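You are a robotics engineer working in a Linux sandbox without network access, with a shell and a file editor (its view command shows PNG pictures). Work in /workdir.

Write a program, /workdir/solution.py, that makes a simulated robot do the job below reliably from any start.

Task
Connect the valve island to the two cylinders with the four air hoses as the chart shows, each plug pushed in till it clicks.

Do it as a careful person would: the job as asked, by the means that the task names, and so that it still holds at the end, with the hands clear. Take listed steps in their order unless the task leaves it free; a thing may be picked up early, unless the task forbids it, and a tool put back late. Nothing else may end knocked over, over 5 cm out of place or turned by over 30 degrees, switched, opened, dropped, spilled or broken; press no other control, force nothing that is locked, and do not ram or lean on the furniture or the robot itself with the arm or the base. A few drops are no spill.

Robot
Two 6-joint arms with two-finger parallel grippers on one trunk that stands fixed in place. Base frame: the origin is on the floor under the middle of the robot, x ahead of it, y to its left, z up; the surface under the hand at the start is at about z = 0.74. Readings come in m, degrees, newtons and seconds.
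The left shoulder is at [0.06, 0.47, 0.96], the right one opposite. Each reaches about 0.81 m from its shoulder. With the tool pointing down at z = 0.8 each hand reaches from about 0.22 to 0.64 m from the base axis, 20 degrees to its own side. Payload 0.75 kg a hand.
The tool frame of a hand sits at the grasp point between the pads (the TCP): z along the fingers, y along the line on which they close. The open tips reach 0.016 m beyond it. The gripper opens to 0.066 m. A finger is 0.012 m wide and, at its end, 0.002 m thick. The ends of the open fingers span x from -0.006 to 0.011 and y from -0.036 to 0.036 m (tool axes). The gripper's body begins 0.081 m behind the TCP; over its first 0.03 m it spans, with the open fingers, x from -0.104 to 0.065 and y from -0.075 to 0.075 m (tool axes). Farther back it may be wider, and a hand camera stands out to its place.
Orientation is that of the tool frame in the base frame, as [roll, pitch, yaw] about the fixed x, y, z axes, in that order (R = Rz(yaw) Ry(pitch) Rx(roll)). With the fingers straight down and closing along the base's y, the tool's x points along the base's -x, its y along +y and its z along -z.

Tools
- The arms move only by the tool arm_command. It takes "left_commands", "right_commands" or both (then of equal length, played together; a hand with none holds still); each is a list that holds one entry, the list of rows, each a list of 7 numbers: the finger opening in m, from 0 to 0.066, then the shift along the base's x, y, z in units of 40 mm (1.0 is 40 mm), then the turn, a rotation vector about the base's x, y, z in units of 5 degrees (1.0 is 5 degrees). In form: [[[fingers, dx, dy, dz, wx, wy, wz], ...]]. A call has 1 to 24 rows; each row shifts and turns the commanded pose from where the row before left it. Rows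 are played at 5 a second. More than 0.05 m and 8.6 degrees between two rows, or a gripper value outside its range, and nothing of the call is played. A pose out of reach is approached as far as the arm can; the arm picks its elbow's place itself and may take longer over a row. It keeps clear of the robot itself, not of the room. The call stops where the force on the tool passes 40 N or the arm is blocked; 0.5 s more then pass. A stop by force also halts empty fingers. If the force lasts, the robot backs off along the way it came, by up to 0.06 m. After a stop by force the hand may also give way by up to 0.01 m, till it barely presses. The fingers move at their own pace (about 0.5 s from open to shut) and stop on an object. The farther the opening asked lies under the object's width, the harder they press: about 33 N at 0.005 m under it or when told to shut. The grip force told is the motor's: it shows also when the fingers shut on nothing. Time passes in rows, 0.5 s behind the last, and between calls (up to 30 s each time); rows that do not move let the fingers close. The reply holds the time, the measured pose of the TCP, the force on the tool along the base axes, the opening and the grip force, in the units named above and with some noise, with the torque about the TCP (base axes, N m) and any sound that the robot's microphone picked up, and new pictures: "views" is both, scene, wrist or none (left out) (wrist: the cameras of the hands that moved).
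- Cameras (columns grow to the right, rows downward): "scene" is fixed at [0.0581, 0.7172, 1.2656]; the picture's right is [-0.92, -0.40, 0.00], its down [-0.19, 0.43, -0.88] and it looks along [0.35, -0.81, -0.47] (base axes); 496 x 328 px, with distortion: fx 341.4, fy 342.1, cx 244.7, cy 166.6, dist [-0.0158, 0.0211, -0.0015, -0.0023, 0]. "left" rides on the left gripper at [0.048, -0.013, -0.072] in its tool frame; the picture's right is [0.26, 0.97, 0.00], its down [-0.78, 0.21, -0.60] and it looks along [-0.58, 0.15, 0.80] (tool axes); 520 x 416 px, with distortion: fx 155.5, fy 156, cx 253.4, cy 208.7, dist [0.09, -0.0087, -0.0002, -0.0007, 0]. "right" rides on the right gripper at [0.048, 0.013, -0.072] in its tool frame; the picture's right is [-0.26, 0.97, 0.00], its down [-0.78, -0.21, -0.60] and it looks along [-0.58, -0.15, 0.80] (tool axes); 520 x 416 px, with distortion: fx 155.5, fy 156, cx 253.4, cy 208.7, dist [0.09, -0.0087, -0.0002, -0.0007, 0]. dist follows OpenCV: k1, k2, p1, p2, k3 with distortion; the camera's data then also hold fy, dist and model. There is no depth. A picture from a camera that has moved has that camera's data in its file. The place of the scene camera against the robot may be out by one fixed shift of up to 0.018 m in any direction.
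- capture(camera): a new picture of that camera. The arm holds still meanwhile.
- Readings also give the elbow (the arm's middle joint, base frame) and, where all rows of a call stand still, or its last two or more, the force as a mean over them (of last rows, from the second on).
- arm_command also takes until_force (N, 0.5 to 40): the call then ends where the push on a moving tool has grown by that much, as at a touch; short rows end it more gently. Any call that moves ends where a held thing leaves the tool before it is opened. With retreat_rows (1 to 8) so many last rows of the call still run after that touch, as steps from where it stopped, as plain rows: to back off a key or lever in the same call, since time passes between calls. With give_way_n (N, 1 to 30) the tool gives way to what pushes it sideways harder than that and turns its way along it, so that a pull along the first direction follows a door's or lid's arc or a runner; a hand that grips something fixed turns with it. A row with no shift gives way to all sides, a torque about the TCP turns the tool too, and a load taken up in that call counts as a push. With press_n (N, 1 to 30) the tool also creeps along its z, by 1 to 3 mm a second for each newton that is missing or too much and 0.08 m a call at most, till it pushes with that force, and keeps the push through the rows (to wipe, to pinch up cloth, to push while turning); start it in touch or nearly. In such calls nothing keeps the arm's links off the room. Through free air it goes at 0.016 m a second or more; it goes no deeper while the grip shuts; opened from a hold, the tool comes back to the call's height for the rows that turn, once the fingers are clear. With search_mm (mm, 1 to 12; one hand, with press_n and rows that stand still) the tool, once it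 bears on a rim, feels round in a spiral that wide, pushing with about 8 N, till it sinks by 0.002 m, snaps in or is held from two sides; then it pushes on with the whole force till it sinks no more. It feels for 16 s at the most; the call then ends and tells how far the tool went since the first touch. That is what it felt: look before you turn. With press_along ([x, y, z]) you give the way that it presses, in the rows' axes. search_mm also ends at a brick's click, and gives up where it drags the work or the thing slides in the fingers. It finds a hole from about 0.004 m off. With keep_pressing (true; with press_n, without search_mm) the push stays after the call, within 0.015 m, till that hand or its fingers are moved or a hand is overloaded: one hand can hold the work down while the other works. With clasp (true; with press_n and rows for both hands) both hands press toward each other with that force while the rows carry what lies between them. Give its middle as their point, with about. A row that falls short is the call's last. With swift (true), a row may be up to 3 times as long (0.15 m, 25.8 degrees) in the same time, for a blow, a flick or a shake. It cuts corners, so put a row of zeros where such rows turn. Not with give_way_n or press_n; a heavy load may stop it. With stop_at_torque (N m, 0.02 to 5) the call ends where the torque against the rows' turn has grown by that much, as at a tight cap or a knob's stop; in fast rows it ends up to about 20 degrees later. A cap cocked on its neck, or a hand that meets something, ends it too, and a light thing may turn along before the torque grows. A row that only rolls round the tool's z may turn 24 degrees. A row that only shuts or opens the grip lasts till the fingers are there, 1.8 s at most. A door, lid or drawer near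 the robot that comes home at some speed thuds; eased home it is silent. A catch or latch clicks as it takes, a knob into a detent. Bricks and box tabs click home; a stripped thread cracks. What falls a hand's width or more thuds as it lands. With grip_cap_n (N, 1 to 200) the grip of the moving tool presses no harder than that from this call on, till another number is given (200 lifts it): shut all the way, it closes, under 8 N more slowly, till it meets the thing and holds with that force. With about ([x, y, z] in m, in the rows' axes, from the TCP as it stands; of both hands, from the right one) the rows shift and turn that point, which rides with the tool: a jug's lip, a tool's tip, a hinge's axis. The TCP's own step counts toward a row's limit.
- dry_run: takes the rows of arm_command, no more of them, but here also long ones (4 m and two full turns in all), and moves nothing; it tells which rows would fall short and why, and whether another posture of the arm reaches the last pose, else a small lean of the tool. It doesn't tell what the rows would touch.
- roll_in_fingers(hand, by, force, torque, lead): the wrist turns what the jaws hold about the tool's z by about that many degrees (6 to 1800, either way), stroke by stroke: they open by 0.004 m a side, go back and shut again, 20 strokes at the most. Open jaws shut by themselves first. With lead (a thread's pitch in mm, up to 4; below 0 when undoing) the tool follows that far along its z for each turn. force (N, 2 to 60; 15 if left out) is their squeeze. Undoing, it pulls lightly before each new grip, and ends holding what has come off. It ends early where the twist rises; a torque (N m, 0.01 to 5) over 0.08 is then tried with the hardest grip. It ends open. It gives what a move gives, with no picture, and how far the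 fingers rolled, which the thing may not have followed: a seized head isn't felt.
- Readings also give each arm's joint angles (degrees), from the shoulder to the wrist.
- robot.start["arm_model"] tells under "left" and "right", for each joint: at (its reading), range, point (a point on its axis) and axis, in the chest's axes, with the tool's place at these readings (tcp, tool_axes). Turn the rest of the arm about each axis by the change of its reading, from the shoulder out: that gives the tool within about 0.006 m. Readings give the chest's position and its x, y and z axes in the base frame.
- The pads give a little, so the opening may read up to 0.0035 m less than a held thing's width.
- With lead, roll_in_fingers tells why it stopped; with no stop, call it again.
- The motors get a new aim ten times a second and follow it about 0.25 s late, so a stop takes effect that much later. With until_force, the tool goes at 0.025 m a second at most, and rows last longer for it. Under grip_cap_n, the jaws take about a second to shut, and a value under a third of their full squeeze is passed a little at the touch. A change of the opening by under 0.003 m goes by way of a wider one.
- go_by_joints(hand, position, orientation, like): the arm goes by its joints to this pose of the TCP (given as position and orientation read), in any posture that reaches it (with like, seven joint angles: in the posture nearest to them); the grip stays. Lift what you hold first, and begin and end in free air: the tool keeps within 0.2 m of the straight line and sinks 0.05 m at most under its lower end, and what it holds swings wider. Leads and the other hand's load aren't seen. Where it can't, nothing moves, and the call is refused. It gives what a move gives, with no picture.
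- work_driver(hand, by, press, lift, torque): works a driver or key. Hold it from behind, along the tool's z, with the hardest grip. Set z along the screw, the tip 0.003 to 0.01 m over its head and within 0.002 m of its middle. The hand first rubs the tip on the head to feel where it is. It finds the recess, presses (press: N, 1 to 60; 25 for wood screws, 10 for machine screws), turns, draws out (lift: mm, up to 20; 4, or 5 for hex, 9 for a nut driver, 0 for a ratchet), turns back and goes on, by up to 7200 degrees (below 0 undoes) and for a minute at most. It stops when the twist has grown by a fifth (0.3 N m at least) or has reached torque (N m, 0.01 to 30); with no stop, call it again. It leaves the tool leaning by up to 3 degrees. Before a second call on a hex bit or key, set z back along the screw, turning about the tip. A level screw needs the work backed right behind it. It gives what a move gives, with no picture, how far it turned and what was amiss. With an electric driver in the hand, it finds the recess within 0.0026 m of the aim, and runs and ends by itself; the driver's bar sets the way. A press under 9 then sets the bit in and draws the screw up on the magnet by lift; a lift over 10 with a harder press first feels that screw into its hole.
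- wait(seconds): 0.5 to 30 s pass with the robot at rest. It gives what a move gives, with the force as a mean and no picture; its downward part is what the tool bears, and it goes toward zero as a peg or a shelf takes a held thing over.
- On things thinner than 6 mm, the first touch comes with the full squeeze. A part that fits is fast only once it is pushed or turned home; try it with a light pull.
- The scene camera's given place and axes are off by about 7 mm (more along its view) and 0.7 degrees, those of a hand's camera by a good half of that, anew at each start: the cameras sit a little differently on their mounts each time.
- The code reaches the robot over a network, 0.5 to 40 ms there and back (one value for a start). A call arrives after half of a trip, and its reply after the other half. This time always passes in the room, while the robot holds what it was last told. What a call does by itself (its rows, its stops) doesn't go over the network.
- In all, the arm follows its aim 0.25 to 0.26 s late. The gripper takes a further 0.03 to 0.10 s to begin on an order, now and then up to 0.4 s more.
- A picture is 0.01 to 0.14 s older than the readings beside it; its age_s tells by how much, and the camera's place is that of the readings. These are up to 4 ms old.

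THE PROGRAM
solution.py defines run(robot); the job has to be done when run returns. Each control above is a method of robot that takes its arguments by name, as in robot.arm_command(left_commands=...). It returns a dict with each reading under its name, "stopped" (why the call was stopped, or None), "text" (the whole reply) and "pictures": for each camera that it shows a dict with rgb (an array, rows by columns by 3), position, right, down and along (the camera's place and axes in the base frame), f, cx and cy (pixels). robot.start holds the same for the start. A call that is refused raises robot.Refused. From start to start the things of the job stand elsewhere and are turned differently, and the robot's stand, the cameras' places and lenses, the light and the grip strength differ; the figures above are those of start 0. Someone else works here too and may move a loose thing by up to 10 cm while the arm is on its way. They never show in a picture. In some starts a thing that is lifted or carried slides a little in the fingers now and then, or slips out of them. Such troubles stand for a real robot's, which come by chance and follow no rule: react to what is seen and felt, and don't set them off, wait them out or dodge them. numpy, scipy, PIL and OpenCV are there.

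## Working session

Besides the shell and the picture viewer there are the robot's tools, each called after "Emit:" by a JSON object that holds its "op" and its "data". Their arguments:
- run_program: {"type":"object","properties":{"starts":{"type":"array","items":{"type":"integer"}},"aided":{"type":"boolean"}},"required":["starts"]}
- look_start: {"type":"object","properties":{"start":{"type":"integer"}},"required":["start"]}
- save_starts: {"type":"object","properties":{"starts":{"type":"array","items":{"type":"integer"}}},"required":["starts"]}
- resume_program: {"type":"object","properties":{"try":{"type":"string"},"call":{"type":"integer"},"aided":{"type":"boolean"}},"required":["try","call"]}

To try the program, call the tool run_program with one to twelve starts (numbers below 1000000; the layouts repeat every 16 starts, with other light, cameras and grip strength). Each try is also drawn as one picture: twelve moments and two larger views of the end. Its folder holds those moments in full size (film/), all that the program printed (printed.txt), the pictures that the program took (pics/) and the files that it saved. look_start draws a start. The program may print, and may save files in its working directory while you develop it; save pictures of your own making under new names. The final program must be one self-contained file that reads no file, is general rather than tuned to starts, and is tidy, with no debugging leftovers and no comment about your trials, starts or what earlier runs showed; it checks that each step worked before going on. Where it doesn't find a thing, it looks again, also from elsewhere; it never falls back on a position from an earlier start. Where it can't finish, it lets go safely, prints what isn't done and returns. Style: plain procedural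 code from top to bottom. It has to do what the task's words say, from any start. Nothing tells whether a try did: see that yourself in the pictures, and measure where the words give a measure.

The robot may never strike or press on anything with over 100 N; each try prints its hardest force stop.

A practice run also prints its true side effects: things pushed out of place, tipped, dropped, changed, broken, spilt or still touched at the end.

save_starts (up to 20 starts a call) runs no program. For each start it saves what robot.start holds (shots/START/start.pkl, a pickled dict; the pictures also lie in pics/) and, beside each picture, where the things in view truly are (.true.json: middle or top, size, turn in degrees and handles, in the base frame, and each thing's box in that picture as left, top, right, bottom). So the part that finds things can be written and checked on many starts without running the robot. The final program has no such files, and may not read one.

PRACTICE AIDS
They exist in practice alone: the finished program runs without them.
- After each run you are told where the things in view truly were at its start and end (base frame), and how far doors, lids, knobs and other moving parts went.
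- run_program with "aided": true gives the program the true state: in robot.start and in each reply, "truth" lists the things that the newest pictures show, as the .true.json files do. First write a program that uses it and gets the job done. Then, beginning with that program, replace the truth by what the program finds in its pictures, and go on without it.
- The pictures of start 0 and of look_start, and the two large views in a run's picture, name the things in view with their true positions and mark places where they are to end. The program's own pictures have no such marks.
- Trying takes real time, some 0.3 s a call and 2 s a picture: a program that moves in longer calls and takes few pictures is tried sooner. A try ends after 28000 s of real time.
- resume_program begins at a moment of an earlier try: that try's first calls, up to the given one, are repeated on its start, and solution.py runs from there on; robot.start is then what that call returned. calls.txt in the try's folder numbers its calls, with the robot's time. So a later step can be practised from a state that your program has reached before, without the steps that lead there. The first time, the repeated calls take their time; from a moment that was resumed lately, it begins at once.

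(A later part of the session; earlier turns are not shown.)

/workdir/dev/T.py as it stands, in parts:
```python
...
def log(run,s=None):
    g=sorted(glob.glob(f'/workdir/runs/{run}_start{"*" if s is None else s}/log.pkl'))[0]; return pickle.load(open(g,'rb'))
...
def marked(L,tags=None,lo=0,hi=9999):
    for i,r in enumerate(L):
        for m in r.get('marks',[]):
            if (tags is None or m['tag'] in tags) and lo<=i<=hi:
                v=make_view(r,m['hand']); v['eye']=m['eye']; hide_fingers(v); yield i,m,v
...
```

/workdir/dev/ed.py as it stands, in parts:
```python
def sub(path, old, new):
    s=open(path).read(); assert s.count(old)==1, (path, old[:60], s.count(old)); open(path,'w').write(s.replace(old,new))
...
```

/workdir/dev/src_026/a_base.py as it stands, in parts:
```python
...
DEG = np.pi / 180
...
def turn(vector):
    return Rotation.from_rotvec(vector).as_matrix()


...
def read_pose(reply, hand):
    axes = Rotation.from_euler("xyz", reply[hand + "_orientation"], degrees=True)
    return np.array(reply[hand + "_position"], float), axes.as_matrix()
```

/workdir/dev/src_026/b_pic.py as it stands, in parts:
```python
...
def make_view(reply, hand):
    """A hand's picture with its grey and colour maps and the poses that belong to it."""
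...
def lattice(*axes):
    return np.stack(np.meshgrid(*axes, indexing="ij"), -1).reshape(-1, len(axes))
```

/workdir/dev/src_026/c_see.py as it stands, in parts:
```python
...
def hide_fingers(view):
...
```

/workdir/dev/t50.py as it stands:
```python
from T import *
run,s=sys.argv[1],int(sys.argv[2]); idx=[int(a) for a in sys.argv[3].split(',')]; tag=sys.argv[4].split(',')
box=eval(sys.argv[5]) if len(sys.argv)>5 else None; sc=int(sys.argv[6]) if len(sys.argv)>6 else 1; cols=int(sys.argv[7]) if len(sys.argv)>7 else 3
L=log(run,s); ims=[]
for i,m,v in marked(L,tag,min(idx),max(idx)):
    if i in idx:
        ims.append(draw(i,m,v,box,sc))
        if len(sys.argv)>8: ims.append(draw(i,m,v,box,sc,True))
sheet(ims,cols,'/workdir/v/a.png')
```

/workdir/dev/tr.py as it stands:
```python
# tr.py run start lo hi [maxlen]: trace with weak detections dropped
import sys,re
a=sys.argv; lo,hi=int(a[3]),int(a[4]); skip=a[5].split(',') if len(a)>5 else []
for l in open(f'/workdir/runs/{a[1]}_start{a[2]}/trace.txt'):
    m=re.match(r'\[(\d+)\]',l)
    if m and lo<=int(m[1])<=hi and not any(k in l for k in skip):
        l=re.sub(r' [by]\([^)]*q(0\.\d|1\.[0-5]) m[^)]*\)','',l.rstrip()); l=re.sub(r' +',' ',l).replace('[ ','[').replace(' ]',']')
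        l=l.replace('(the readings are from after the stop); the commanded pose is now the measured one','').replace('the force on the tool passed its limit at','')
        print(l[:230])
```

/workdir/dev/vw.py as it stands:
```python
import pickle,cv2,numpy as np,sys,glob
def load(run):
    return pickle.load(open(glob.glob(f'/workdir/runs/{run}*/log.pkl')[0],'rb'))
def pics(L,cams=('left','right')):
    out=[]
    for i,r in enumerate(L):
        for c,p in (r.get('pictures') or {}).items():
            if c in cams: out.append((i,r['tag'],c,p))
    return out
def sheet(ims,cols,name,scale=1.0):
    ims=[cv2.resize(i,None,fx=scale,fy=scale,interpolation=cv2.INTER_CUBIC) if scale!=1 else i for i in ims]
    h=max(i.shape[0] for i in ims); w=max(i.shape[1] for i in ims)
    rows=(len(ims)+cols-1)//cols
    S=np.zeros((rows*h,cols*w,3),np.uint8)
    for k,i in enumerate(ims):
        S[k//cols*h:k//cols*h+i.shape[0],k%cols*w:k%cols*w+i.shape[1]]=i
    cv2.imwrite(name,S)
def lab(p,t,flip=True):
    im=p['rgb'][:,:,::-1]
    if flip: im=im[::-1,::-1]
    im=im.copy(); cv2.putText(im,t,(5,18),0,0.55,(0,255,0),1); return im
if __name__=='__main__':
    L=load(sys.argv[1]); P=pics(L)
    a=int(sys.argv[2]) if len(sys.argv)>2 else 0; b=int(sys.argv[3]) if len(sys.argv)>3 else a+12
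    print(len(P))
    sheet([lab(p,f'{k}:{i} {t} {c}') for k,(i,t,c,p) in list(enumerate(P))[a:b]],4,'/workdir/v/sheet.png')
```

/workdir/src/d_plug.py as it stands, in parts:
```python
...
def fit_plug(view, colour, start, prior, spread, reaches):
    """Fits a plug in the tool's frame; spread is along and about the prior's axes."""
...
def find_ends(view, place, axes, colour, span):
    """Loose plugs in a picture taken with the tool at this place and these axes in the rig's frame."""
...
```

```bash
cd /workdir; python dev/tr.py 027 47 176 320 "creep,push,lower,rig ["; python dev/tr.py 027 41 150 175 "creep,push,lower,rig ["; cd dev;  python t50.py 027 47 187,188,250,251 ends "(130,110,390,350)" 2 4 1
```

```text
[182] left sees y(-132 402 7.5 y50 q2.5 m0.8) y(-25 -22 7.9 y0 q1.8 m0.2)
[183] right sees b(-155 -360 7.2 y-85 q2.5 m0.8) y(-8 -51 7.8 y-58 q2.1 m0.3)
[184] right sees b(-167 -362 7.6 y-83 q2.1 m0.3) y(-145 48 7.9 y-179 q1.7 m0.1) y(-98 36 7.8 y-42 q1.7 m0.4) y(130 -71 7.8 y11 q1.6 m0.5)
[185] right sees b(-171 -365 7.4 y-84 q2.7 m0.8) b(33 6 7.7 y-8 q2.2 m0.4) b(-14 -2 7.7 y-159 q1.7 m0.2) y(-20 -67 7.7 y-60 q2.4 m0.7) y(-195 -391 7.6 y-83 q2.0 m0.4) y(91 -91 8.0 y168 q1.6 m0.3)
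[185] drawn 0.41 y(-20 -67 7.7 y-60 q2.4 m0.7) [array([30., 30.])]
[187] right sees y(-34 -76 8.0 y-48 q1.8 m0.3)
[187] right take yellow [-34.1 -76.9 8.] -48.8 lean 14.4 room [30. 30.] berth -0.06 0.15
[188] right sees b(-2 -37 3.2 y-104 q1.7 m0.3) y(-36 -73 15.7 y-56 q2.0 m0.2)
[199] down [0.5 1.7 -6.2] F[-3 -5 3] seen z 15.7
[200] grasped [-2.7 -0. 15.3] off [0.3 2.2 -6.3] 0.0143
[203] right held [-3. -0.4 12.7] tilt 36.1 yaw -0.8 roll 30 boot 0.82 metal 0.75 tip 0.00 w 14.3 reach 21
[203] FAILED the plug sat badly in the fingers
[221] left sees b(-187 428 7.6 y90 q2.3 m0.4) b(-196 190 7.9 y64 q2.1 m0.3) y(-160 374 7.9 y67 q2.6 m0.8)
[222] right sees b(-153 -365 7.9 y-86 q2.8 m0.9) y(-178 -388 7.7 y-75 q2.6 m0.9)
[223] left sees b(-179 203 7.7 y86 q2.5 m0.7) b(-19 -79 7.6 y-90 q2.2 m0.5) b(-154 395 7.9 y-38 q2.0 m0.3) y(-141 370 7.5 y69 q2.6 m0.8) y(95 82 7.8 y-18 q1.7 m0.5) y(79 118 7.8 y65 q1.7 m0.4)
[224] left sees b(-188 440 7.5 y95 q2.4 m0.6) y(-158 383 8.0 y66 q2.6 m0.7)
[225] left sees b(-188 438 7.4 y93 q2.5 m0.6) y(-159 381 8.0 y67 q2.7 m0.8)
[225] left take yellow [-159.8 381.8 8.] 67.5 lean 0 room [20.2 30.] berth -0.14 0.382
[226] left sees y(-154 380 10.7 y66 q2.6 m0.7)
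[234] down [2.5 -1.5 2.2] F[3 -2 -5] seen z 10.7
[235] grasped [-1.5 0. 10.9] off [2.4 -1.5 2.6] 0.0165
[238] right sees b(-167 -360 7.2 y-83 q2.5 m0.7) y(-40 -131 7.6 y-94 q2.6 m0.6) y(127 -67 7.8 y22 q1.8 m0.5)
[238] drawn 0.41 y(-40 -131 7.6 y-94 q2.6 m0.6) [array([30., 30.])]
[250] right sees y(-52 -139 8.0 y-84 q2.2 m0.4)
[250] right take yellow [-52.6 -139.3 8.] -85 lean 2.05 room [30. 30.] berth -0.06 0.15
[251] right sees y(-50 -137 16.9 y-83 q2.0 m0.2)
[251] FAILED a plug was no longer where it had been seen
[260] left sees b(-177 444 7.5 y98 q2.4 m0.7) b(-203 196 7.8 y83 q2.2 m0.6) y(-141 400 7.7 y82 q2.6 m0.8)
[261] right sees b(-153 -365 7.9 y-85 q2.7 m0.8) y(-178 -387 7.7 y-74 q2.7 m0.9)
[262] left sees b(-179 197 7.6 y84 q2.7 m0.8) b(-161 394 7.8 y-108 q2.0 m0.2) y(-122 385 7.4 y82 q2.6 m0.9) y(-132 20 7.8 y121 q1.9 m0.4) y(107 75 7.6 y-21 q1.8 m0.5) y(64 85 7.8 y-148 q1.6 m0.4)
[263] right sees b(-171 -366 7.5 y-84 q2.7 m0.8) b(37 5 7.7 y-15 q2.2 m0.5) b(-23 2 7.8 y-167 q1.7 m0.2) y(-197 -387 7.2 y-75 q2.7 m0.9) y(-41 -137 7.8 y-102 q2.5 m0.6) y(96 -105 7.9 y-134 q1.6 m0.1)
[263] drawn 0.41 y(-41 -137 7.8 y-102 q2.5 m0.6) [array([30., 30.])]
[265] right sees y(-52 -139 7.9 y-82 q2.0 m0.3)
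[265] right take yellow [-52.3 -139.2 7.9] -83 lean 2.25 room [30. 30.] berth -0.06 0.15
[266] right sees y(-51 -137 16.2 y-86 q2.0 m0.1)
[266] FAILED a plug was no longer where it had been seen
[275] left sees b(-193 449 8.0 y99 q1.7 m0.2) y(-154 405 7.8 y80 q2.5 m0.6)
[276] right sees b(-142 -365 7.9 y-85 q2.7 m0.7) y(-167 -387 7.6 y-77 q2.6 m0.7)
[277] right sees b(-143 -366 7.9 y-86 q2.7 m0.8) y(-168 -389 7.9 y-76 q2.7 m0.8)
[278] right sees b(-167 -361 7.4 y-84 q2.6 m0.7) y(-38 -130 7.7 y-96 q2.6 m0.6) y(-186 -352 7.9 y60 q2.0 m0.2) y(113 -104 7.9 y-66 q1.8 m0.3) y(131 -65 7.7 y22 q1.6 m0.3)
[278] drawn 0.41 y(-38 -130 7.7 y-96 q2.6 m0.6) [array([30., 30.])]
[280] right sees y(-52 -139 8.0 y-85 q2.2 m0.3)
[280] right take yellow [-52.7 -139.3 8.] -85.5 lean 1.99 room [30. 30.] berth -0.06 0.15
[281] right sees y(-51 -137 16.5 y-87 q2.0 m0.1)
[281] FAILED a plug was no longer where it had been seen
[290] left sees b(-203 197 7.8 y84 q2.6 m0.7) b(-177 444 7.4 y98 q2.5 m0.7) y(-141 400 7.7 y83 q2.6 m0.8)
[291] right sees b(-153 -365 7.9 y-85 q2.7 m0.9) y(-178 -387 7.6 y-74 q2.7 m0.9)
[292] left sees b(-191 443 7.6 y99 q2.5 m0.6) b(-213 186 7.7 y74 q2.1 m0.2) y(-155 399 7.7 y83 q2.3 m0.7)
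[293] right sees b(-143 -366 7.9 y-86 q2.7 m0.8) y(-169 -389 7.9 y-76 q2.7 m0.8)
[294] right sees b(-167 -361 7.4 y-83 q2.5 m0.6) y(-38 -130 7.9 y-94 q2.6 m0.6) y(-191 -383 7.2 y-76 q2.5 m0.6) y(113 -102 8.0 y-67 q1.7 m0.3) y(132 -65 7.7 y20 q1.6 m0.3)
[294] drawn 0.41 y(-38 -130 7.9 y-94 q2.6 m0.6) [array([30., 30.])]
[296] right sees y(-52 -139 7.9 y-85 q2.2 m0.4)
[296] right take yellow [-52.9 -139.7 7.9] -85.5 lean 1.86 room [30. 30.] berth -0.06 0.15
[297] right sees y(-50 -137 17.0 y-84 q2.0 m0.2)
[297] FAILED a plug was no longer where it had been seen
[150] left sees b(-182 408 8.3 y106 q2.7 m0.8) b(-98 285 7.8 y81 q2.4 m0.6) y(-48 396 7.8 y74 q2.4 m0.7)
[151] right sees b(-43 -268 8.0 y-84 q2.5 m0.7) y(-181 -395 7.7 y-75 q2.7 m0.8) y(-156 -145 7.7 y-109 q1.9 m0.3)
[152] left sees b(-93 294 8.0 y78 q2.3 m0.7) y(-42 401 7.7 y70 q2.4 m0.8) y(-21 -14 7.9 y34 q1.6 m0.3)
[153] left sees b(-87 298 7.9 y77 q2.5 m0.8) b(-175 419 7.8 y106 q2.1 m0.3) b(-81 -131 7.8 y66 q1.9 m0.3) b(-90 -64 7.7 y-88 q1.7 m0.5) y(-36 403 7.6 y73 q2.6 m0.9) y(96 83 7.8 y-17 q1.6 m0.5) y(53 99 7.8 y-170 q1.6 m0.4)
[154] right sees b(-43 -270 7.9 y-83 q2.6 m0.8) y(-150 -153 7.9 y-88 q2.5 m0.7) y(-181 -397 7.7 y-74 q2.5 m0.8) y(94 -103 8.0 y-81 q1.7 m0.4) y(-162 1 7.7 y-121 q1.7 m0.2)
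[155] right sees b(-42 -268 8.0 y-83 q2.6 m0.7) b(-81 -141 7.8 y-89 q2.6 m0.6) b(-83 -42 7.8 y-82 q1.9 m0.5) y(-152 -147 7.8 y-86 q2.0 m0.5)
[155] drawn 0.419 b(-81 -141 7.8 y-89 q2.6 m0.6) [array([17.8, 30.])]
[157] right sees b(-80 -155 7.8 y-86 q2.3 m0.5) y(-151 -158 8.1 y-87 q2.7 m0.8)
[157] right take blue [-80.3 -155.8 7.8] -86.3 lean 0 room [17.1 30.] berth -0.1 0.156
[158] right sees b(-78 -152 15.9 y-86 q2.2 m0.2) y(-148 -156 12.0 y-88 q2.7 m0.8)
[158] FAILED a plug was no longer where it had been seen
[167] left sees b(-88 298 8.1 y79 q2.5 m0.8) b(-175 418 7.9 y106 q2.1 m0.3) b(-82 -130 7.8 y67 q1.9 m0.3) b(-90 -63 7.8 y-88 q1.7 m0.5) y(-36 403 7.7 y73 q2.6 m0.9) y(80 118 7.9 y64 q1.7 m0.3) y(92 83 7.7 y-22 q1.7 m0.4) y(-139 7 
[168] right sees b(-42 -268 7.9 y-83 q2.6 m0.6) b(-81 -140 7.8 y-89 q2.6 m0.6) y(-151 -142 7.9 y-79 q1.6 m0.4)
[168] drawn 0.419 b(-81 -140 7.8 y-89 q2.6 m0.6) [array([17.5, 30.])]
[170] right sees b(-80 -156 7.7 y-86 q2.3 m0.4) b(-41 -278 7.4 y-80 q1.7 m0.6) y(-151 -158 8.1 y-87 q2.7 m0.7)
[170] right take blue [-80.4 -156.1 7.7] -86.5 lean 0 room [17.3 30.] berth -0.1 0.156
[171] right sees b(-78 -153 15.3 y-85 q2.1 m0.2) y(-148 -156 12.0 y-88 q2.8 m0.8)
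[171] FAILED a plug was no longer where it had been seen
```

View /workdir/v/a.png

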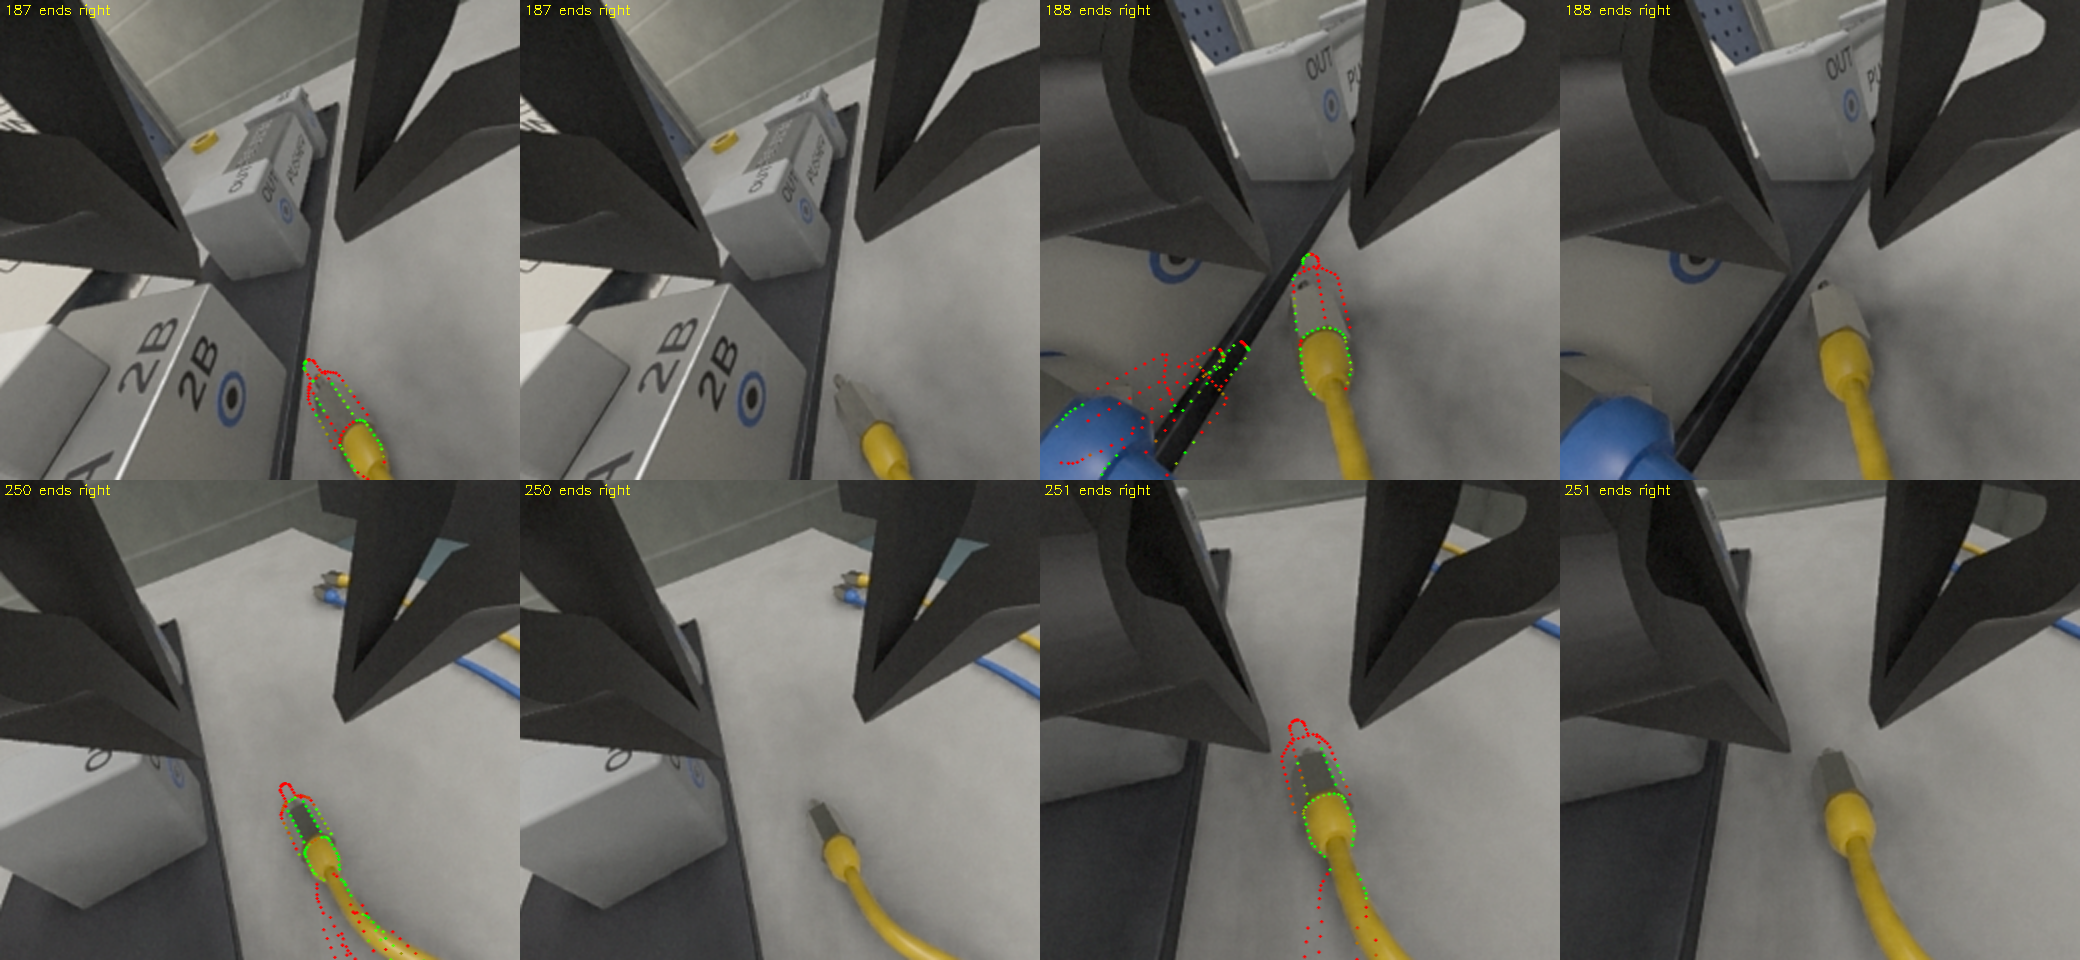

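```bash
cd /workdir/dev; cat t43.py; grep -l "ends.pkl" *.py; cat ed.py; python - <<'E'
import pickle
d=pickle.load(open('close.pkl','rb')); print(len(d), type(d[0]), d[0].keys() if isinstance(d[0],dict) else [type(x) for x in d[0]])
E
```

```text
import sys,time,glob,re; sys.path.insert(0,'dev')
import T
from T import *
if not os.path.exists('dev/close.pkl'):
    D=[]
    for f in sorted(glob.glob('runs/02[36]_start*')):
        L=pickle.load(open(f+'/log.pkl','rb')); tk={int(m[1]):(m[2],[float(x) for x in m[3].split()]) for m in re.finditer(r'\[(\d+)\] \w+ take (\w+) \[(.*?)\]',open(f+'/trace.txt').read())}
        for i,r in enumerate(L):
            for m in r['marks']:
                if m['tag']=='ends' and i-1 in tk and m['now'][0][2]<0.075:
                    rr={k:v for k,v in r.items() if k not in('marks','text')}; rr['pictures']={m['hand']:r['pictures'][m['hand']]}
                    D.append((f[5:]+' %d'%i,rr,m['hand'],m['eye'],m['now'],tk[i-1]))
    pickle.dump(D,open('dev/close.pkl','wb'))
D=pickle.load(open('dev/close.pkl','rb'))
s=open('src/d_plug.py').read()
V={'a':[],
 'b':[('guess, guess, spread, (4, 3, 2, 1.5)))','guess, guess, spread, (7, 4, 3, 2, 1.5) if close else (4, 3, 2, 1.5)))')],
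 'c':[('guess, guess, spread, (4, 3, 2, 1.5)))','guess, guess, spread, (7, 4, 3, 2, 1.5) if close else (4, 3, 2, 1.5)))'),('0.001, 0.02, 0.02, 0.2]','0.001, 0.2 if close else 0.02, 0.02, 0.2]')],
 'd':[('guess, guess, spread, (4, 3, 2, 1.5)))','guess, guess, spread, (7, 4, 3, 2, 1.5) if close else (4, 3, 2, 1.5)))'),('0.001, 0.02, 0.02, 0.2]','0.001, 0.2 if close else 0.02, 0.02, 0.2]'),
      ('for turned, lift in lattice(np.array([0, -10, 10, -20, 20]) * DEG, [0, -0.005, 0.005, 0.01] if close else [0]):','for turned, lift, roll in (lattice(np.array([0, -12, 12]) * DEG, [0, -0.006, 0.006, 0.012], [0, 30 * DEG]) if close else lattice(np.array([0, -10, 10, -20, 20]) * DEG, [0], [0])):'),('lying = turn((yaws[k] + turned) * Z)','lying = turn((yaws[k] + turned) * Z) @ turn(roll * X)')],
}
for name in sys.argv[1]:
    t=s.replace('place[2] < 0.06','place[2] < 0.075')
    for a,b in V[name]: assert a in t; t=t.replace(a,b)
    exec(t,T.__dict__); R=[]; t0=time.time()
    for tag,r,h,eye,now,(col,at) in D:
        v=make_view(r,h); v['eye']=eye; hide_fingers(v)
        E=[e for e in T.find_ends(v,now[0],now[1],col,0.07) if np.linalg.norm(e['at'][:2]*1000-at[:2])<15]
        e=max(E,key=lambda e:e['quality']) if E else None
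        R.append([e['boot'],e['metal'],e['quality'],*(e['at']*1000),e['yaw']/DEG] if e else [0]*7)
    R=np.array(R); np.save('/tmp/r43%s.npy'%name,R)
    print(name,len(R),'t %.2f'%((time.time()-t0)/len(R)),'boot',np.percentile(R[:,0],[1,5,25,50]),'metal',np.percentile(R[:,1],[1,5,25,50]),'missed',[D[i][0] for i in np.nonzero((R[:,2]<1.7)|(R[:,1]<0.2))[0]])
t35.py
t36.py
t37.py
def sub(path, old, new):
    s=open(path).read(); assert s.count(old)==1, (path, old[:60], s.count(old)); open(path,'w').write(s.replace(old,new))
def between(path, a, b, new):
    s=open(path).read(); i=s.index(a); j=s.index(b,i) if b else len(s); open(path,'w').write(s[:i]+new+s[j:])
A,B,C,D,E,F=['/workdir/src/'+n+'.py' for n in 'a_base b_pic c_see d_plug e_arm f_job'.split()]
239 <class 'tuple'> [<class 'str'>, <class 'dict'>, <class 'str'>, <class 'numpy.ndarray'>, <class 'tuple'>, <class 'tuple'>]
```

```bash
cd /workdir; cat > dev/t51.py <<'E'
# hover and close views of run 027/026 with the true tilt of the plug taken
import sys,time,glob,re; sys.path.insert(0,'dev')
import T
from T import *
if not os.path.exists('dev/close2.pkl'):
    D=[]
    for f in sorted(glob.glob('runs/02[67]_start*')):
        L=pickle.load(open(f+'/log.pkl','rb')); tk={int(m[1]):(m[2],[float(x) for x in m[3].split()]) for m in re.finditer(r'\[(\d+)\] \w+ take (\w+) \[(.*?)\]',open(f+'/trace.txt').read())}
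        for i,r in enumerate(L):
            for m in r['marks']:
                if m['tag']=='ends' and (i-1 in tk and m['now'][0][2]<0.075 or i in tk):
                    k=i if i in tk else i-1
                    rc=L[k+1]; ps=[t for t in rc.get('truth',[]) if t['name']=='hose plug']
                    if not ps: continue
                    p=read_pose(rc,m['hand'])[0]; t=min(ps,key=lambda t:np.linalg.norm((t['centre']-p)[:2]))
                    rr={k:v for k,v in r.items() if k not in('marks','text','truth')}; rr['pictures']={m['hand']:r['pictures'][m['hand']]}
                    D.append((f[5:]+' %d'%i,rr,m['hand'],m['eye'],m['now'],tk[k],t))
    pickle.dump(D,open('dev/close2.pkl','wb'))
D=pickle.load(open('dev/close2.pkl','rb'))
for close in (True,False):
    R=[]; t0=time.time(); S=[d for d in D if (d[4][0][2]<0.075)==close]
    for tag,r,h,eye,now,(col,at),t in S:
        v=make_view(r,h); v['eye']=eye; hide_fingers(v)
        E=[e for e in find_ends(v,now[0],now[1],col,0.07 if close else 0.1) if np.linalg.norm(e['at'][:2]*1000-at[:2])<15]
        e=max(E,key=lambda e:e['quality']) if E else None
        R.append([e['boot'],e['metal'],e['quality'],*(e['at']*1000),e['yaw']/DEG,e.get('dip',0)/DEG,90-t['tilt'],t['centre'][2]*1000-740] if e else [0]*10)
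    R=np.array(R)
    print(close,len(R),'t %.2f'%((time.time()-t0)/len(R)),'boot',np.percentile(R[:,0],[1,5,25,50]),'metal',np.percentile(R[:,1],[1,5,25,50]),'missed',[S[i][0] for i in np.nonzero((R[:,2]<1.7)|(R[:,1]<0.2))[0]])
    flat=np.abs(R[:,8])<4
    print(' flat',flat.sum(),'dip err',np.percentile((R[:,7]-R[:,8])[flat],[0,2,10,50,90,98,100]))
    for i in np.nonzero(~flat)[0]: print('  ',S[i][0],R[i,[0,1,2,5,7,8,9]])
E
python dev/t51.py
```

```text
True 277 t 0.75 boot [0.69 0.79 0.86 0.9 ] metal [0.17 0.31 0.55 0.68] missed ['027_start41 158', '027_start41 171', '027_start42 229', '027_start42 242', '027_start47 251', '027_start47 266', '027_start47 281', '027_start47 297']
 flat 256 dip err [-3. -2.  0.  0.  0.  2.  3.]
   026_start24 157 [ 0.88  0.84  2.72 15.23  0.   -5.    9.  ]
   026_start26 189 [ 0.96  0.31  2.27 14.84  0.    9.    9.  ]
   026_start26 200 [ 0.96  0.34  2.3  14.77  0.    9.    9.  ]
   026_start30 245 [0.94 0.5  2.44 8.16 0.   4.   8.  ]
   027_start32 242 [ 0.9   0.42  2.32 12.13  0.    4.    8.  ]
   027_start41 158 [ 0.96  0.19  2.15 15.88  0.   10.    9.  ]
   027_start41 171 [ 0.94  0.18  2.12 15.32  0.   10.    9.  ]
   027_start41 186 [ 0.92  0.21  2.13 14.96  0.   10.    9.  ]
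   027_start41 286 [ 0.96  0.32  2.28  7.83  0.   -5.    9.  ]
   027_start41 311 [ 0.62  0.67  2.29 14.65  0.   -6.    9.  ]
   027_start41 335 [ 0.83  0.81  2.63 14.45  0.   -6.    9.  ]
   027_start42 122 [ 0.88  0.41  2.29 10.33  0.    4.    8.  ]
   027_start42 229 [ 0.82  0.19  2.01 16.47  0.   12.   10.  ]
   027_start42 242 [ 0.79  0.18  1.97 17.19  0.   12.   10.  ]
   027_start42 259 [ 0.87  0.24  2.1  15.74  0.   12.   10.  ]
   027_start47 188 [ 0.75  0.23  1.98 15.74  0.   13.   10.  ]
   027_start47 226 [ 0.88  0.71  2.59 10.74  0.   -5.    9.  ]
   027_start47 251 [ 0.84  0.18  2.02 16.93  0.   20.   11.  ]
   027_start47 266 [ 0.89  0.15  2.04 16.19  0.   20.   11.  ]
   027_start47 281 [ 0.88  0.15  2.03 16.5   0.   20.   11.  ]
   027_start47 297 [ 0.87  0.17  2.03 16.95  0.   20.   11.  ]
False 277 t 0.18 boot [0.62 0.74 0.84 0.88] metal [0.24 0.36 0.55 0.71] missed ['027_start46 233', '027_start47 187']
 flat 256 dip err [-3. -2.  0.  0.  0.  2.  3.]
   026_start24 156 [ 0.81  0.46  2.27  7.34  0.   -5.    9.  ]
   026_start26 188 [0.86 0.6  2.46 7.85 0.   9.   9.  ]
   026_start26 199 [0.84 0.61 2.45 7.91 0.   9.   9.  ]
   026_start30 244 [0.96 0.77 2.72 7.57 0.   4.   8.  ]
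   027_start32 241 [0.83 0.64 2.47 8.05 0.   4.   8.  ]
   027_start41 157 [ 0.88  0.44  2.31  7.84  0.   10.    9.  ]
   027_start41 170 [ 0.9   0.41  2.32  7.66  0.   10.    9.  ]
   027_start41 185 [ 0.82  0.52  2.34  7.54  0.   10.    9.  ]
   027_start41 285 [ 0.92  0.37  2.29  8.47  0.   -5.    9.  ]
   027_start41 310 [ 0.63  0.55  2.19  7.99  0.   -6.    9.  ]
   027_start41 334 [ 0.94  0.54  2.49  8.12  0.   -6.    9.  ]
   027_start42 121 [0.87 0.32 2.19 8.11 0.   4.   8.  ]
   027_start42 228 [ 0.7   0.3   2.    7.78  0.   12.   10.  ]
   027_start42 241 [ 0.74  0.31  2.05  7.8   0.   12.   10.  ]
   027_start42 258 [ 0.62  0.38  2.    7.73  0.   12.   10.  ]
   027_start47 187 [ 0.91  0.11  2.02  7.71  0.   13.   10.  ]
   027_start47 225 [ 0.89  0.77  2.65  7.97  0.   -5.    9.  ]
   027_start47 250 [ 0.79  0.34  2.13  7.97  0.   20.   11.  ]
   027_start47 265 [ 0.66  0.35  2.01  7.85  0.   20.   11.  ]
   027_start47 280 [ 0.73  0.32  2.05  7.82  0.   20.   11.  ]
   027_start47 296 [ 0.83  0.36  2.18  7.89  0.   20.   11.  ]
```

```bash
cd /workdir; cp -r src dev/src_027; python - <<'E'
exec(open('/workdir/dev/ed.py').read())
sub(D,'''        for turned, lift in lattice(np.array([0, -10, 10, -20, 20]) * DEG, [0, -0.005, 0.005, 0.01] if close else [0]):
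            lying = turn((yaws[k] + turned) * Z)
            guess = (boot + lift * sight / sight[2] + 0.016 * lying[:, 0] - place) @ axes, axes.T @ lying
            spread = [0.005, 0.005, 0.006, 0.2, 0.02, 0.2] if close else [0.005, 0.005, 0.001, 0.02, 0.02, 0.2]
            fits.append(fit_plug(view, colour, guess, guess, spread, (7, 4, 3, 2, 1.5)[not close:]))
        end = max(fits, key=lambda f: f["boot"] + f["metal"])
        heading = axes @ end["pose"][1][:, 0]
        end.update(at=place + axes @ end["pose"][0], yaw=np.arctan2(heading[1], heading[0]),
                   quality=shape + end["boot"] + end["metal"])
''','''        # A plug lies nose down where its hose arches over another.
        for turned, dip, error in lattice(np.array([0, -10, 10, -20, 20]) * DEG, np.array([0, 14]) * DEG,
                                          [0, -0.005, 0.005] if close else [0]):
            lying, lift = turn((yaws[k] + turned) * Z) @ turn(dip * Y), 0.026 * np.sin(dip) + error
            guess = (boot + lift * sight / sight[2] + 0.016 * lying[:, 0] - place) @ axes, axes.T @ lying
            spread = [0.005, 0.005, 0.006, 0.2, 0.08, 0.2] if close else [0.005, 0.005, 0.001, 0.02, 0.02, 0.2]
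            fit = fit_plug(view, colour, guess, guess, spread, (7, 4, 3, 2, 1.5)[not close:])
            fits.append((fit["boot"] + fit["metal"] - 0.3 * dip, fit))
        end = max(fits, key=lambda f: f[0])[1]
        heading = axes @ end["pose"][1][:, 0]
        end.update(at=place + axes @ end["pose"][0], yaw=np.arctan2(heading[1], heading[0]),
                   dip=-np.arcsin(heading[2]), quality=shape + end["boot"] + end["metal"])
''')
E
python dev/t51.py
```

```text
True 277 t 1.20 boot [0.71 0.82 0.86 0.9 ] metal [0.31 0.39 0.57 0.69] missed []
 flat 256 dip err [-2.91 -1.53 -0.54  0.92  2.63  4.54 14.  ]
   026_start24 157 [ 0.96  0.9   2.86 14.37 -4.26 -5.    9.  ]
   026_start26 189 [ 0.98  0.77  2.75 12.66  8.85  9.    9.  ]
   026_start26 200 [ 0.99  0.8   2.79 12.92  8.8   9.    9.  ]
   026_start30 245 [0.97 0.55 2.52 9.11 3.2  4.   8.  ]
   027_start32 242 [ 0.98  0.55  2.54 12.41  4.41  4.    8.  ]
   027_start41 158 [ 0.98  0.52  2.5  12.37 10.76 10.    9.  ]
   027_start41 171 [ 0.98  0.5   2.48 12.53 10.85 10.    9.  ]
   027_start41 186 [ 0.97  0.59  2.56 11.04 10.26 10.    9.  ]
   027_start41 286 [ 0.94  0.43  2.37 10.93 -4.81 -5.    9.  ]
   027_start41 311 [ 0.63  0.67  2.29 14.72 -0.6  -6.    9.  ]
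   027_start41 335 [ 0.88  0.81  2.69 13.99 -1.82 -6.    9.  ]
   027_start42 122 [ 0.92  0.46  2.39 10.72  3.71  4.    8.  ]
   027_start42 229 [ 0.88  0.54  2.42 12.5  13.14 12.   10.  ]
   027_start42 242 [ 0.86  0.47  2.32 12.26 12.82 12.   10.  ]
   027_start42 259 [ 0.92  0.56  2.48 11.95 12.21 12.   10.  ]
   027_start47 188 [ 0.78  0.56  2.34 10.24 15.57 13.   10.  ]
   027_start47 226 [ 0.88  0.71  2.59 10.61  1.93 -5.    9.  ]
   027_start47 251 [ 0.99  0.69  2.67 11.22 22.37 20.   11.  ]
   027_start47 266 [ 0.98  0.67  2.64 10.51 22.26 20.   11.  ]
   027_start47 281 [ 0.98  0.64  2.62 11.19 22.39 20.   11.  ]
   027_start47 297 [ 0.97  0.33  2.3  12.81 16.37 20.   11.  ]
False 277 t 0.33 boot [0.65 0.74 0.84 0.88] metal [0.28 0.38 0.56 0.71] missed ['027_start46 233']
 flat 256 dip err [-3.15 -2.03 -0.48  0.07  0.94  1.94 13.6 ]
   026_start24 156 [ 0.81  0.46  2.27  7.34  0.46 -5.    9.  ]
   026_start26 188 [0.86 0.6  2.46 7.85 0.43 9.   9.  ]
   026_start26 199 [0.84 0.61 2.45 7.91 0.42 9.   9.  ]
   026_start30 244 [0.96 0.77 2.72 7.57 0.43 4.   8.  ]
   027_start32 241 [0.83 0.64 2.47 8.05 0.86 4.   8.  ]
   027_start41 157 [ 0.94  0.71  2.65 11.27 12.85 10.    9.  ]
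   027_start41 170 [ 0.8   0.7   2.5  11.16 13.21 10.    9.  ]
   027_start41 185 [ 0.85  0.74  2.59 11.38 12.82 10.    9.  ]
   027_start41 285 [ 0.92  0.37  2.29  8.47 -0.63 -5.    9.  ]
   027_start41 310 [ 0.63  0.55  2.19  7.99 -0.39 -6.    9.  ]
   027_start41 334 [ 0.94  0.54  2.49  8.12 -0.11 -6.    9.  ]
   027_start42 121 [0.87 0.32 2.19 8.11 0.37 4.   8.  ]
   027_start42 228 [ 0.81  0.5   2.31 11.25 13.23 12.   10.  ]
   027_start42 241 [ 0.75  0.48  2.22 10.86 13.47 12.   10.  ]
   027_start42 258 [ 0.78  0.56  2.34 11.07 13.52 12.   10.  ]
   027_start47 187 [ 0.92  0.6   2.52 10.11 14.15 13.   10.  ]
   027_start47 225 [ 0.89  0.77  2.65  7.97  0.23 -5.    9.  ]
   027_start47 250 [ 0.79  0.34  2.13  7.97  0.07 20.   11.  ]
   027_start47 265 [ 0.66  0.35  2.01  7.85  0.02 20.   11.  ]
   027_start47 280 [ 0.73  0.32  2.05  7.82  0.14 20.   11.  ]
   027_start47 296 [ 0.94  0.37  2.31 10.95 13.86 20.   11.  ]
```

```bash
cd /workdir; cat dev/t36.py | head -50; cat dev/t37.py | head -40
```

```text
exec(open('/workdir/dev/T.py').read())
from multiprocessing import Pool
import time
C=pickle.load(open('/workdir/dev/ends.pkl','rb'))
def view(c):
    v=make_view(c['reply'],c['hand']); v['eye']=c['eye']; hide_fingers(v); return v
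def work(k):
    c=C[k]; v=view(c); place,axes=c['now']; span=0.3 if place[2]>0.15 else 0.18 if place[2]>0.07 else 0.07
    t=time.process_time()
    E=[e for col in COLOUR_KIND for e in find_ends(v,place,axes,col,span)]
    t=time.process_time()-t
    res=[]; used=set()
    for col,p,yaw in c['true']:
        if p[2]>0.025: continue
        h=np.array([np.cos(yaw*DEG),np.sin(yaw*DEG),0]); pts=(p+np.outer([-0.035,0,0.015],h)-place)@axes
        vis=in_sight(v,project(v,pts)).all() and (unit(pts-v['eye'])@axes[2]<-0.6).all() and np.abs(p-place)[:2].max()<span-0.03
        near=[(np.linalg.norm((e['at']-p)[:2]),j) for j,e in enumerate(E) if e['colour']==col and abs(wrap(e['yaw']-yaw*DEG))<0.5]
        near=[n for n in near if n[0]<0.03]
        if near:
            j=max(near,key=lambda n:E[n[1]]['quality'])[1]; used.add(j); res.append(('T',vis,E[j]['quality'],E[j]['metal'],E[j]['boot'],E[j]['tip'],p,col))
        elif vis: res.append(('M',vis,0,0,0,0,p,col))
    eye=place+axes@v['eye']
    for j,e in enumerate(E):
        if j not in used and e['at'][0]<-0.008 and not plugged_in(e,eye,[n for n in PORT_Y if any(p[2]>0.04 and abs(p[1]-PORT_Y[n])<0.01 for _,p,_ in c['true'])]):
            res.append(('F',True,e['quality'],e['metal'],e['boot'],e['tip'],e['at'],e['colour']))
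    return k,span,t,res
if __name__=='__main__':
    ks=[k for k,c in enumerate(C) if not (c['s']==8 and c['i']>370) ]
    with Pool(2) as p: R=p.map(work,ks,4)
    pickle.dump(R,open('/workdir/dev/endsres%s.pkl'%sys.argv[1],'wb'))
import pickle,sys,numpy as np
np.set_printoptions(precision=2,suppress=True,linewidth=200)
R=pickle.load(open('/workdir/dev/endsres%s.pkl'%sys.argv[1],'rb')); C=pickle.load(open('/workdir/dev/ends.pkl','rb'))
for span in (0.3,0.18,0.07):
    rs=[(k,r) for k,s,t,res in R if s==span for r in res]
    T=np.array([r[2:6] for k,r in rs if r[0]=='T' and r[1]]); F=np.array([r[2:6] for k,r in rs if r[0]=='F']).reshape(-1,4); M=[(k,r) for k,r in rs if r[0]=='M']
    print(span,'views',sum(s==span for _,s,_,_ in R),'cpu %.1f max %.1f'%(np.mean([t for _,s,t,_ in R if s==span]),max(t for _,s,t,_ in R if s==span)),'true',len(T),'q pct',np.percentile(T[:,0],[1,5,25,50]),'metal',np.percentile(T[:,1],[1,5,25,50]),'missed',len(M),'false',len(F),'q>1.7&m>.2',((F[:,0]>1.7)&(F[:,1]>0.2)).sum(),'q>2.1',(F[:,0]>2.1).sum())
    if len(sys.argv)>2:
        print('  missed',' '.join('%d:%d/%d%s(%d,%d)'%(k,C[k]['s'],C[k]['i'],r[7][0],*(r[6][:2]*1000)) for k,r in M))
        print('  weak',' '.join('%d:%d/%d(q%.1f m%.1f)'%(k,C[k]['s'],C[k]['i'],r[2],r[3]) for k,r in rs if r[0]=='T' and r[1] and (r[2]<2.0 or r[3]<0.25)))
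        print('  false',' '.join('%d:%d/%d(%d,%d q%.1f m%.1f)'%(k,C[k]['s'],C[k]['i'],*(r[6][:2]*1000),r[2],r[3]) for k,r in rs if r[0]=='F' and r[2]>1.85 and r[3]>0.2))
```

```bash
cd /workdir; (time python dev/t36.py e) 2>&1 | tail -3; python dev/t37.py e; python dev/t37.py d;  python dev/tr.py 027 46 286 420 "creep,push,lower,sees" | head -40; cd dev; python - <<'E'
from T import *
L=log('027',46)
print([(i,m['hand'],m['port']) for i,m,v in marked(L,['rig'],300,400)])
E
```

```text
real	3m31.701s
user	6m55.027s
sys	0m1.992s
0.3 views 206 cpu 1.1 max 3.2 true 402 q pct [1.81 2.06 2.32 2.47] metal [0.21 0.38 0.57 0.69] missed 57 false 625 q>1.7&m>.2 50 q>2.1 3
0.18 views 112 cpu 0.5 max 1.3 true 152 q pct [1.96 2.18 2.4  2.53] metal [0.27 0.38 0.54 0.68] missed 3 false 64 q>1.7&m>.2 11 q>2.1 0
0.07 views 101 cpu 1.2 max 3.8 true 98 q pct [2.22 2.35 2.49 2.59] metal [0.38 0.43 0.57 0.68] missed 0 false 44 q>1.7&m>.2 1 q>2.1 0
0.3 views 206 cpu 0.7 max 2.0 true 402 q pct [1.8  2.01 2.31 2.46] metal [0.19 0.32 0.55 0.67] missed 57 false 644 q>1.7&m>.2 51 q>2.1 3
0.18 views 112 cpu 0.3 max 0.8 true 152 q pct [1.94 2.17 2.4  2.53] metal [0.25 0.38 0.53 0.67] missed 3 false 59 q>1.7&m>.2 8 q>2.1 0
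0.07 views 101 cpu 0.8 max 2.3 true 97 q pct [1.87 2.03 2.4  2.52] metal [0.3  0.37 0.52 0.63] missed 0 false 53 q>1.7&m>.2 1 q>2.1 0
[290] boot [8.7 0.4 0.2] 0.0136
[292] seat [13.6 0.4 1.5] F[-25 -6 3]
[293] RESULT 2B
[301] right take blue [-95.7 -317. 7.7] -85.2 lean 0 room [30. 30.] berth -0.1 0.317
[310] down [0.5 0.5 1.4] F[-2 0 2] seen z 7.1
[311] grasped [-2.4 -0. 11.] off [1.4 1.3 1.2] 0.0167
[314] drawn 0.32 b(-61 226 8.0 y65 q2.5 m0.6) [array([30., 30.])]
[327] rig [-8.1 -19.2 -1.5] [-6.7 -0.8 -4.3] edge 0.909 ring 0 all 78
[328] rig [-10.2 -19.8 0.1] [-4.8 -1. -3.4] edge 0.889 ring 0.00244 all 81
[329] rig [-22.2 -16.8 2.3] [-8.9 -4.8 -5.5] edge 0.899 ring 0.0278 all 105
[329] FAILED the port 1A was not found
[339] drawn 0.322 b(-62 223 8.0 y64 q2.5 m0.6) [array([30., 30.])]
[340] rig [-18.3 -27.5 2.2] [-3.6 -2.9 -2.3] edge 0.893 ring 0.00409 all 73
[341] rig [-7.3 -21.2 -0.6] [-4.9 -0.1 -3.5] edge 0.903 ring 0.0191 all 79
[342] rig [-18.2 -16.2 1.6] [-8.2 -3.6 -5.] edge 0.902 ring 0.046 all 100
[342] FAILED the port 1A was not found
[350] drawn 0.32 b(-63 225 8.0 y65 q2.4 m0.7) [array([30., 30.])]
[351] rig [-18.9 -26.5 4.3] [-3.8 -2.8 -2.1] edge 0.907 ring 0 all 84
[352] rig [-7.6 -22.6 -0.8] [-4.7 -0.3 -3.4] edge 0.881 ring 0.0144 all 78
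[353] rig [-14. -17.9 1.4] [-8.5 -2.1 -5.1] edge 0.906 ring 0.0536 all 100
[353] FAILED the port 1A was not found
[363] drawn 0.321 b(-56 232 7.8 y65 q2.6 m0.8) [array([30., 30.])]
[364] rig [-7.8 -19.7 1.6] [-6.1 0.2 -3.6] edge 0.921 ring 0.0226 all 86
[365] rig [-4.7 -17. -0.2] [-6.2 0.9 -4.5] edge 0.901 ring 0 all 81
[366] rig [-8.1 -14.1 0.4] [-8.5 -0.4 -4.8] edge 0.905 ring 0.0688 all 103
[366] FAILED the port 1A was not found
[376] drawn 0.324 b(-56 231 7.8 y65 q2.4 m0.5) [array([30., 30.])]
[377] rig [-9.9 -17.6 1.7] [-6.4 -0.7 -3.9] edge 0.912 ring 0.00685 all 80
[378] rig [-19.3 -24. 1.5] [-2.5 -3.2 -1.7] edge 0.885 ring 0.00479 all 77
[379] rig [-21.4 -16.1 0.9] [-7.9 -4.8 -4.7] edge 0.92 ring 0.0427 all 114
[379] FAILED the port 1A was not found
[389] drawn 0.324 b(-61 226 8.0 y66 q2.6 m0.6) [array([30., 30.])]
[390] rig [-9.1 4.4 4.4] [0.3 0.5 1.2] edge 0.883 ring 0.233 all 86
[391] rig [-13.9 -10.5 0.7] [-9. -1.9 -7.3] edge 0.866 ring 0.0668 all 91
[392] rig [-4. -18.4 0.2] [-9.1 0.9 -5.2] edge 0.9 ring 0.0174 all 98
[392] FAILED the port 1A was not found
[403] drawn 0.325 b(-61 226 7.9 y66 q2.5 m0.5) [array([30., 30.])]
[404] rig [-10.6 -19.5 -0.2] [-5.9 -1. -4.2] edge 0.883 ring 0.034 all 80
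[405] rig [-16.5 -19.9 1.8] [-5. -2.3 -3.5] edge 0.905 ring 0.0284 all 83
[406] rig [-6.8 -19. 3.4] [-8.6 1.1 -5.2] edge 0.901 ring 0.0377 all 92
[(327, 'left', '1A'), (328, 'left', '1A'), (329, 'left', '1A'), (340, 'left', '1A'), (341, 'left', '1A'), (342, 'left', '1A'), (351, 'left', '1A'), (352, 'left', '1A'), (353, 'left', '1A'), (364, 'left', '1A'), (365, 'left', '1A'), (366, 'left', '1A'), (377, 'left', '1A'), (378, 'left', '1A'), (379, 'left', '1A'), (390, 'left', '1A'), (391, 'left', '1A'), (392, 'left', '1A')]
```

```bash
cd /workdir/dev; python t50.py 027 46 327,329,390 rig "(70,80,450,330)" 2 2 1
```

```text
(no output)
```

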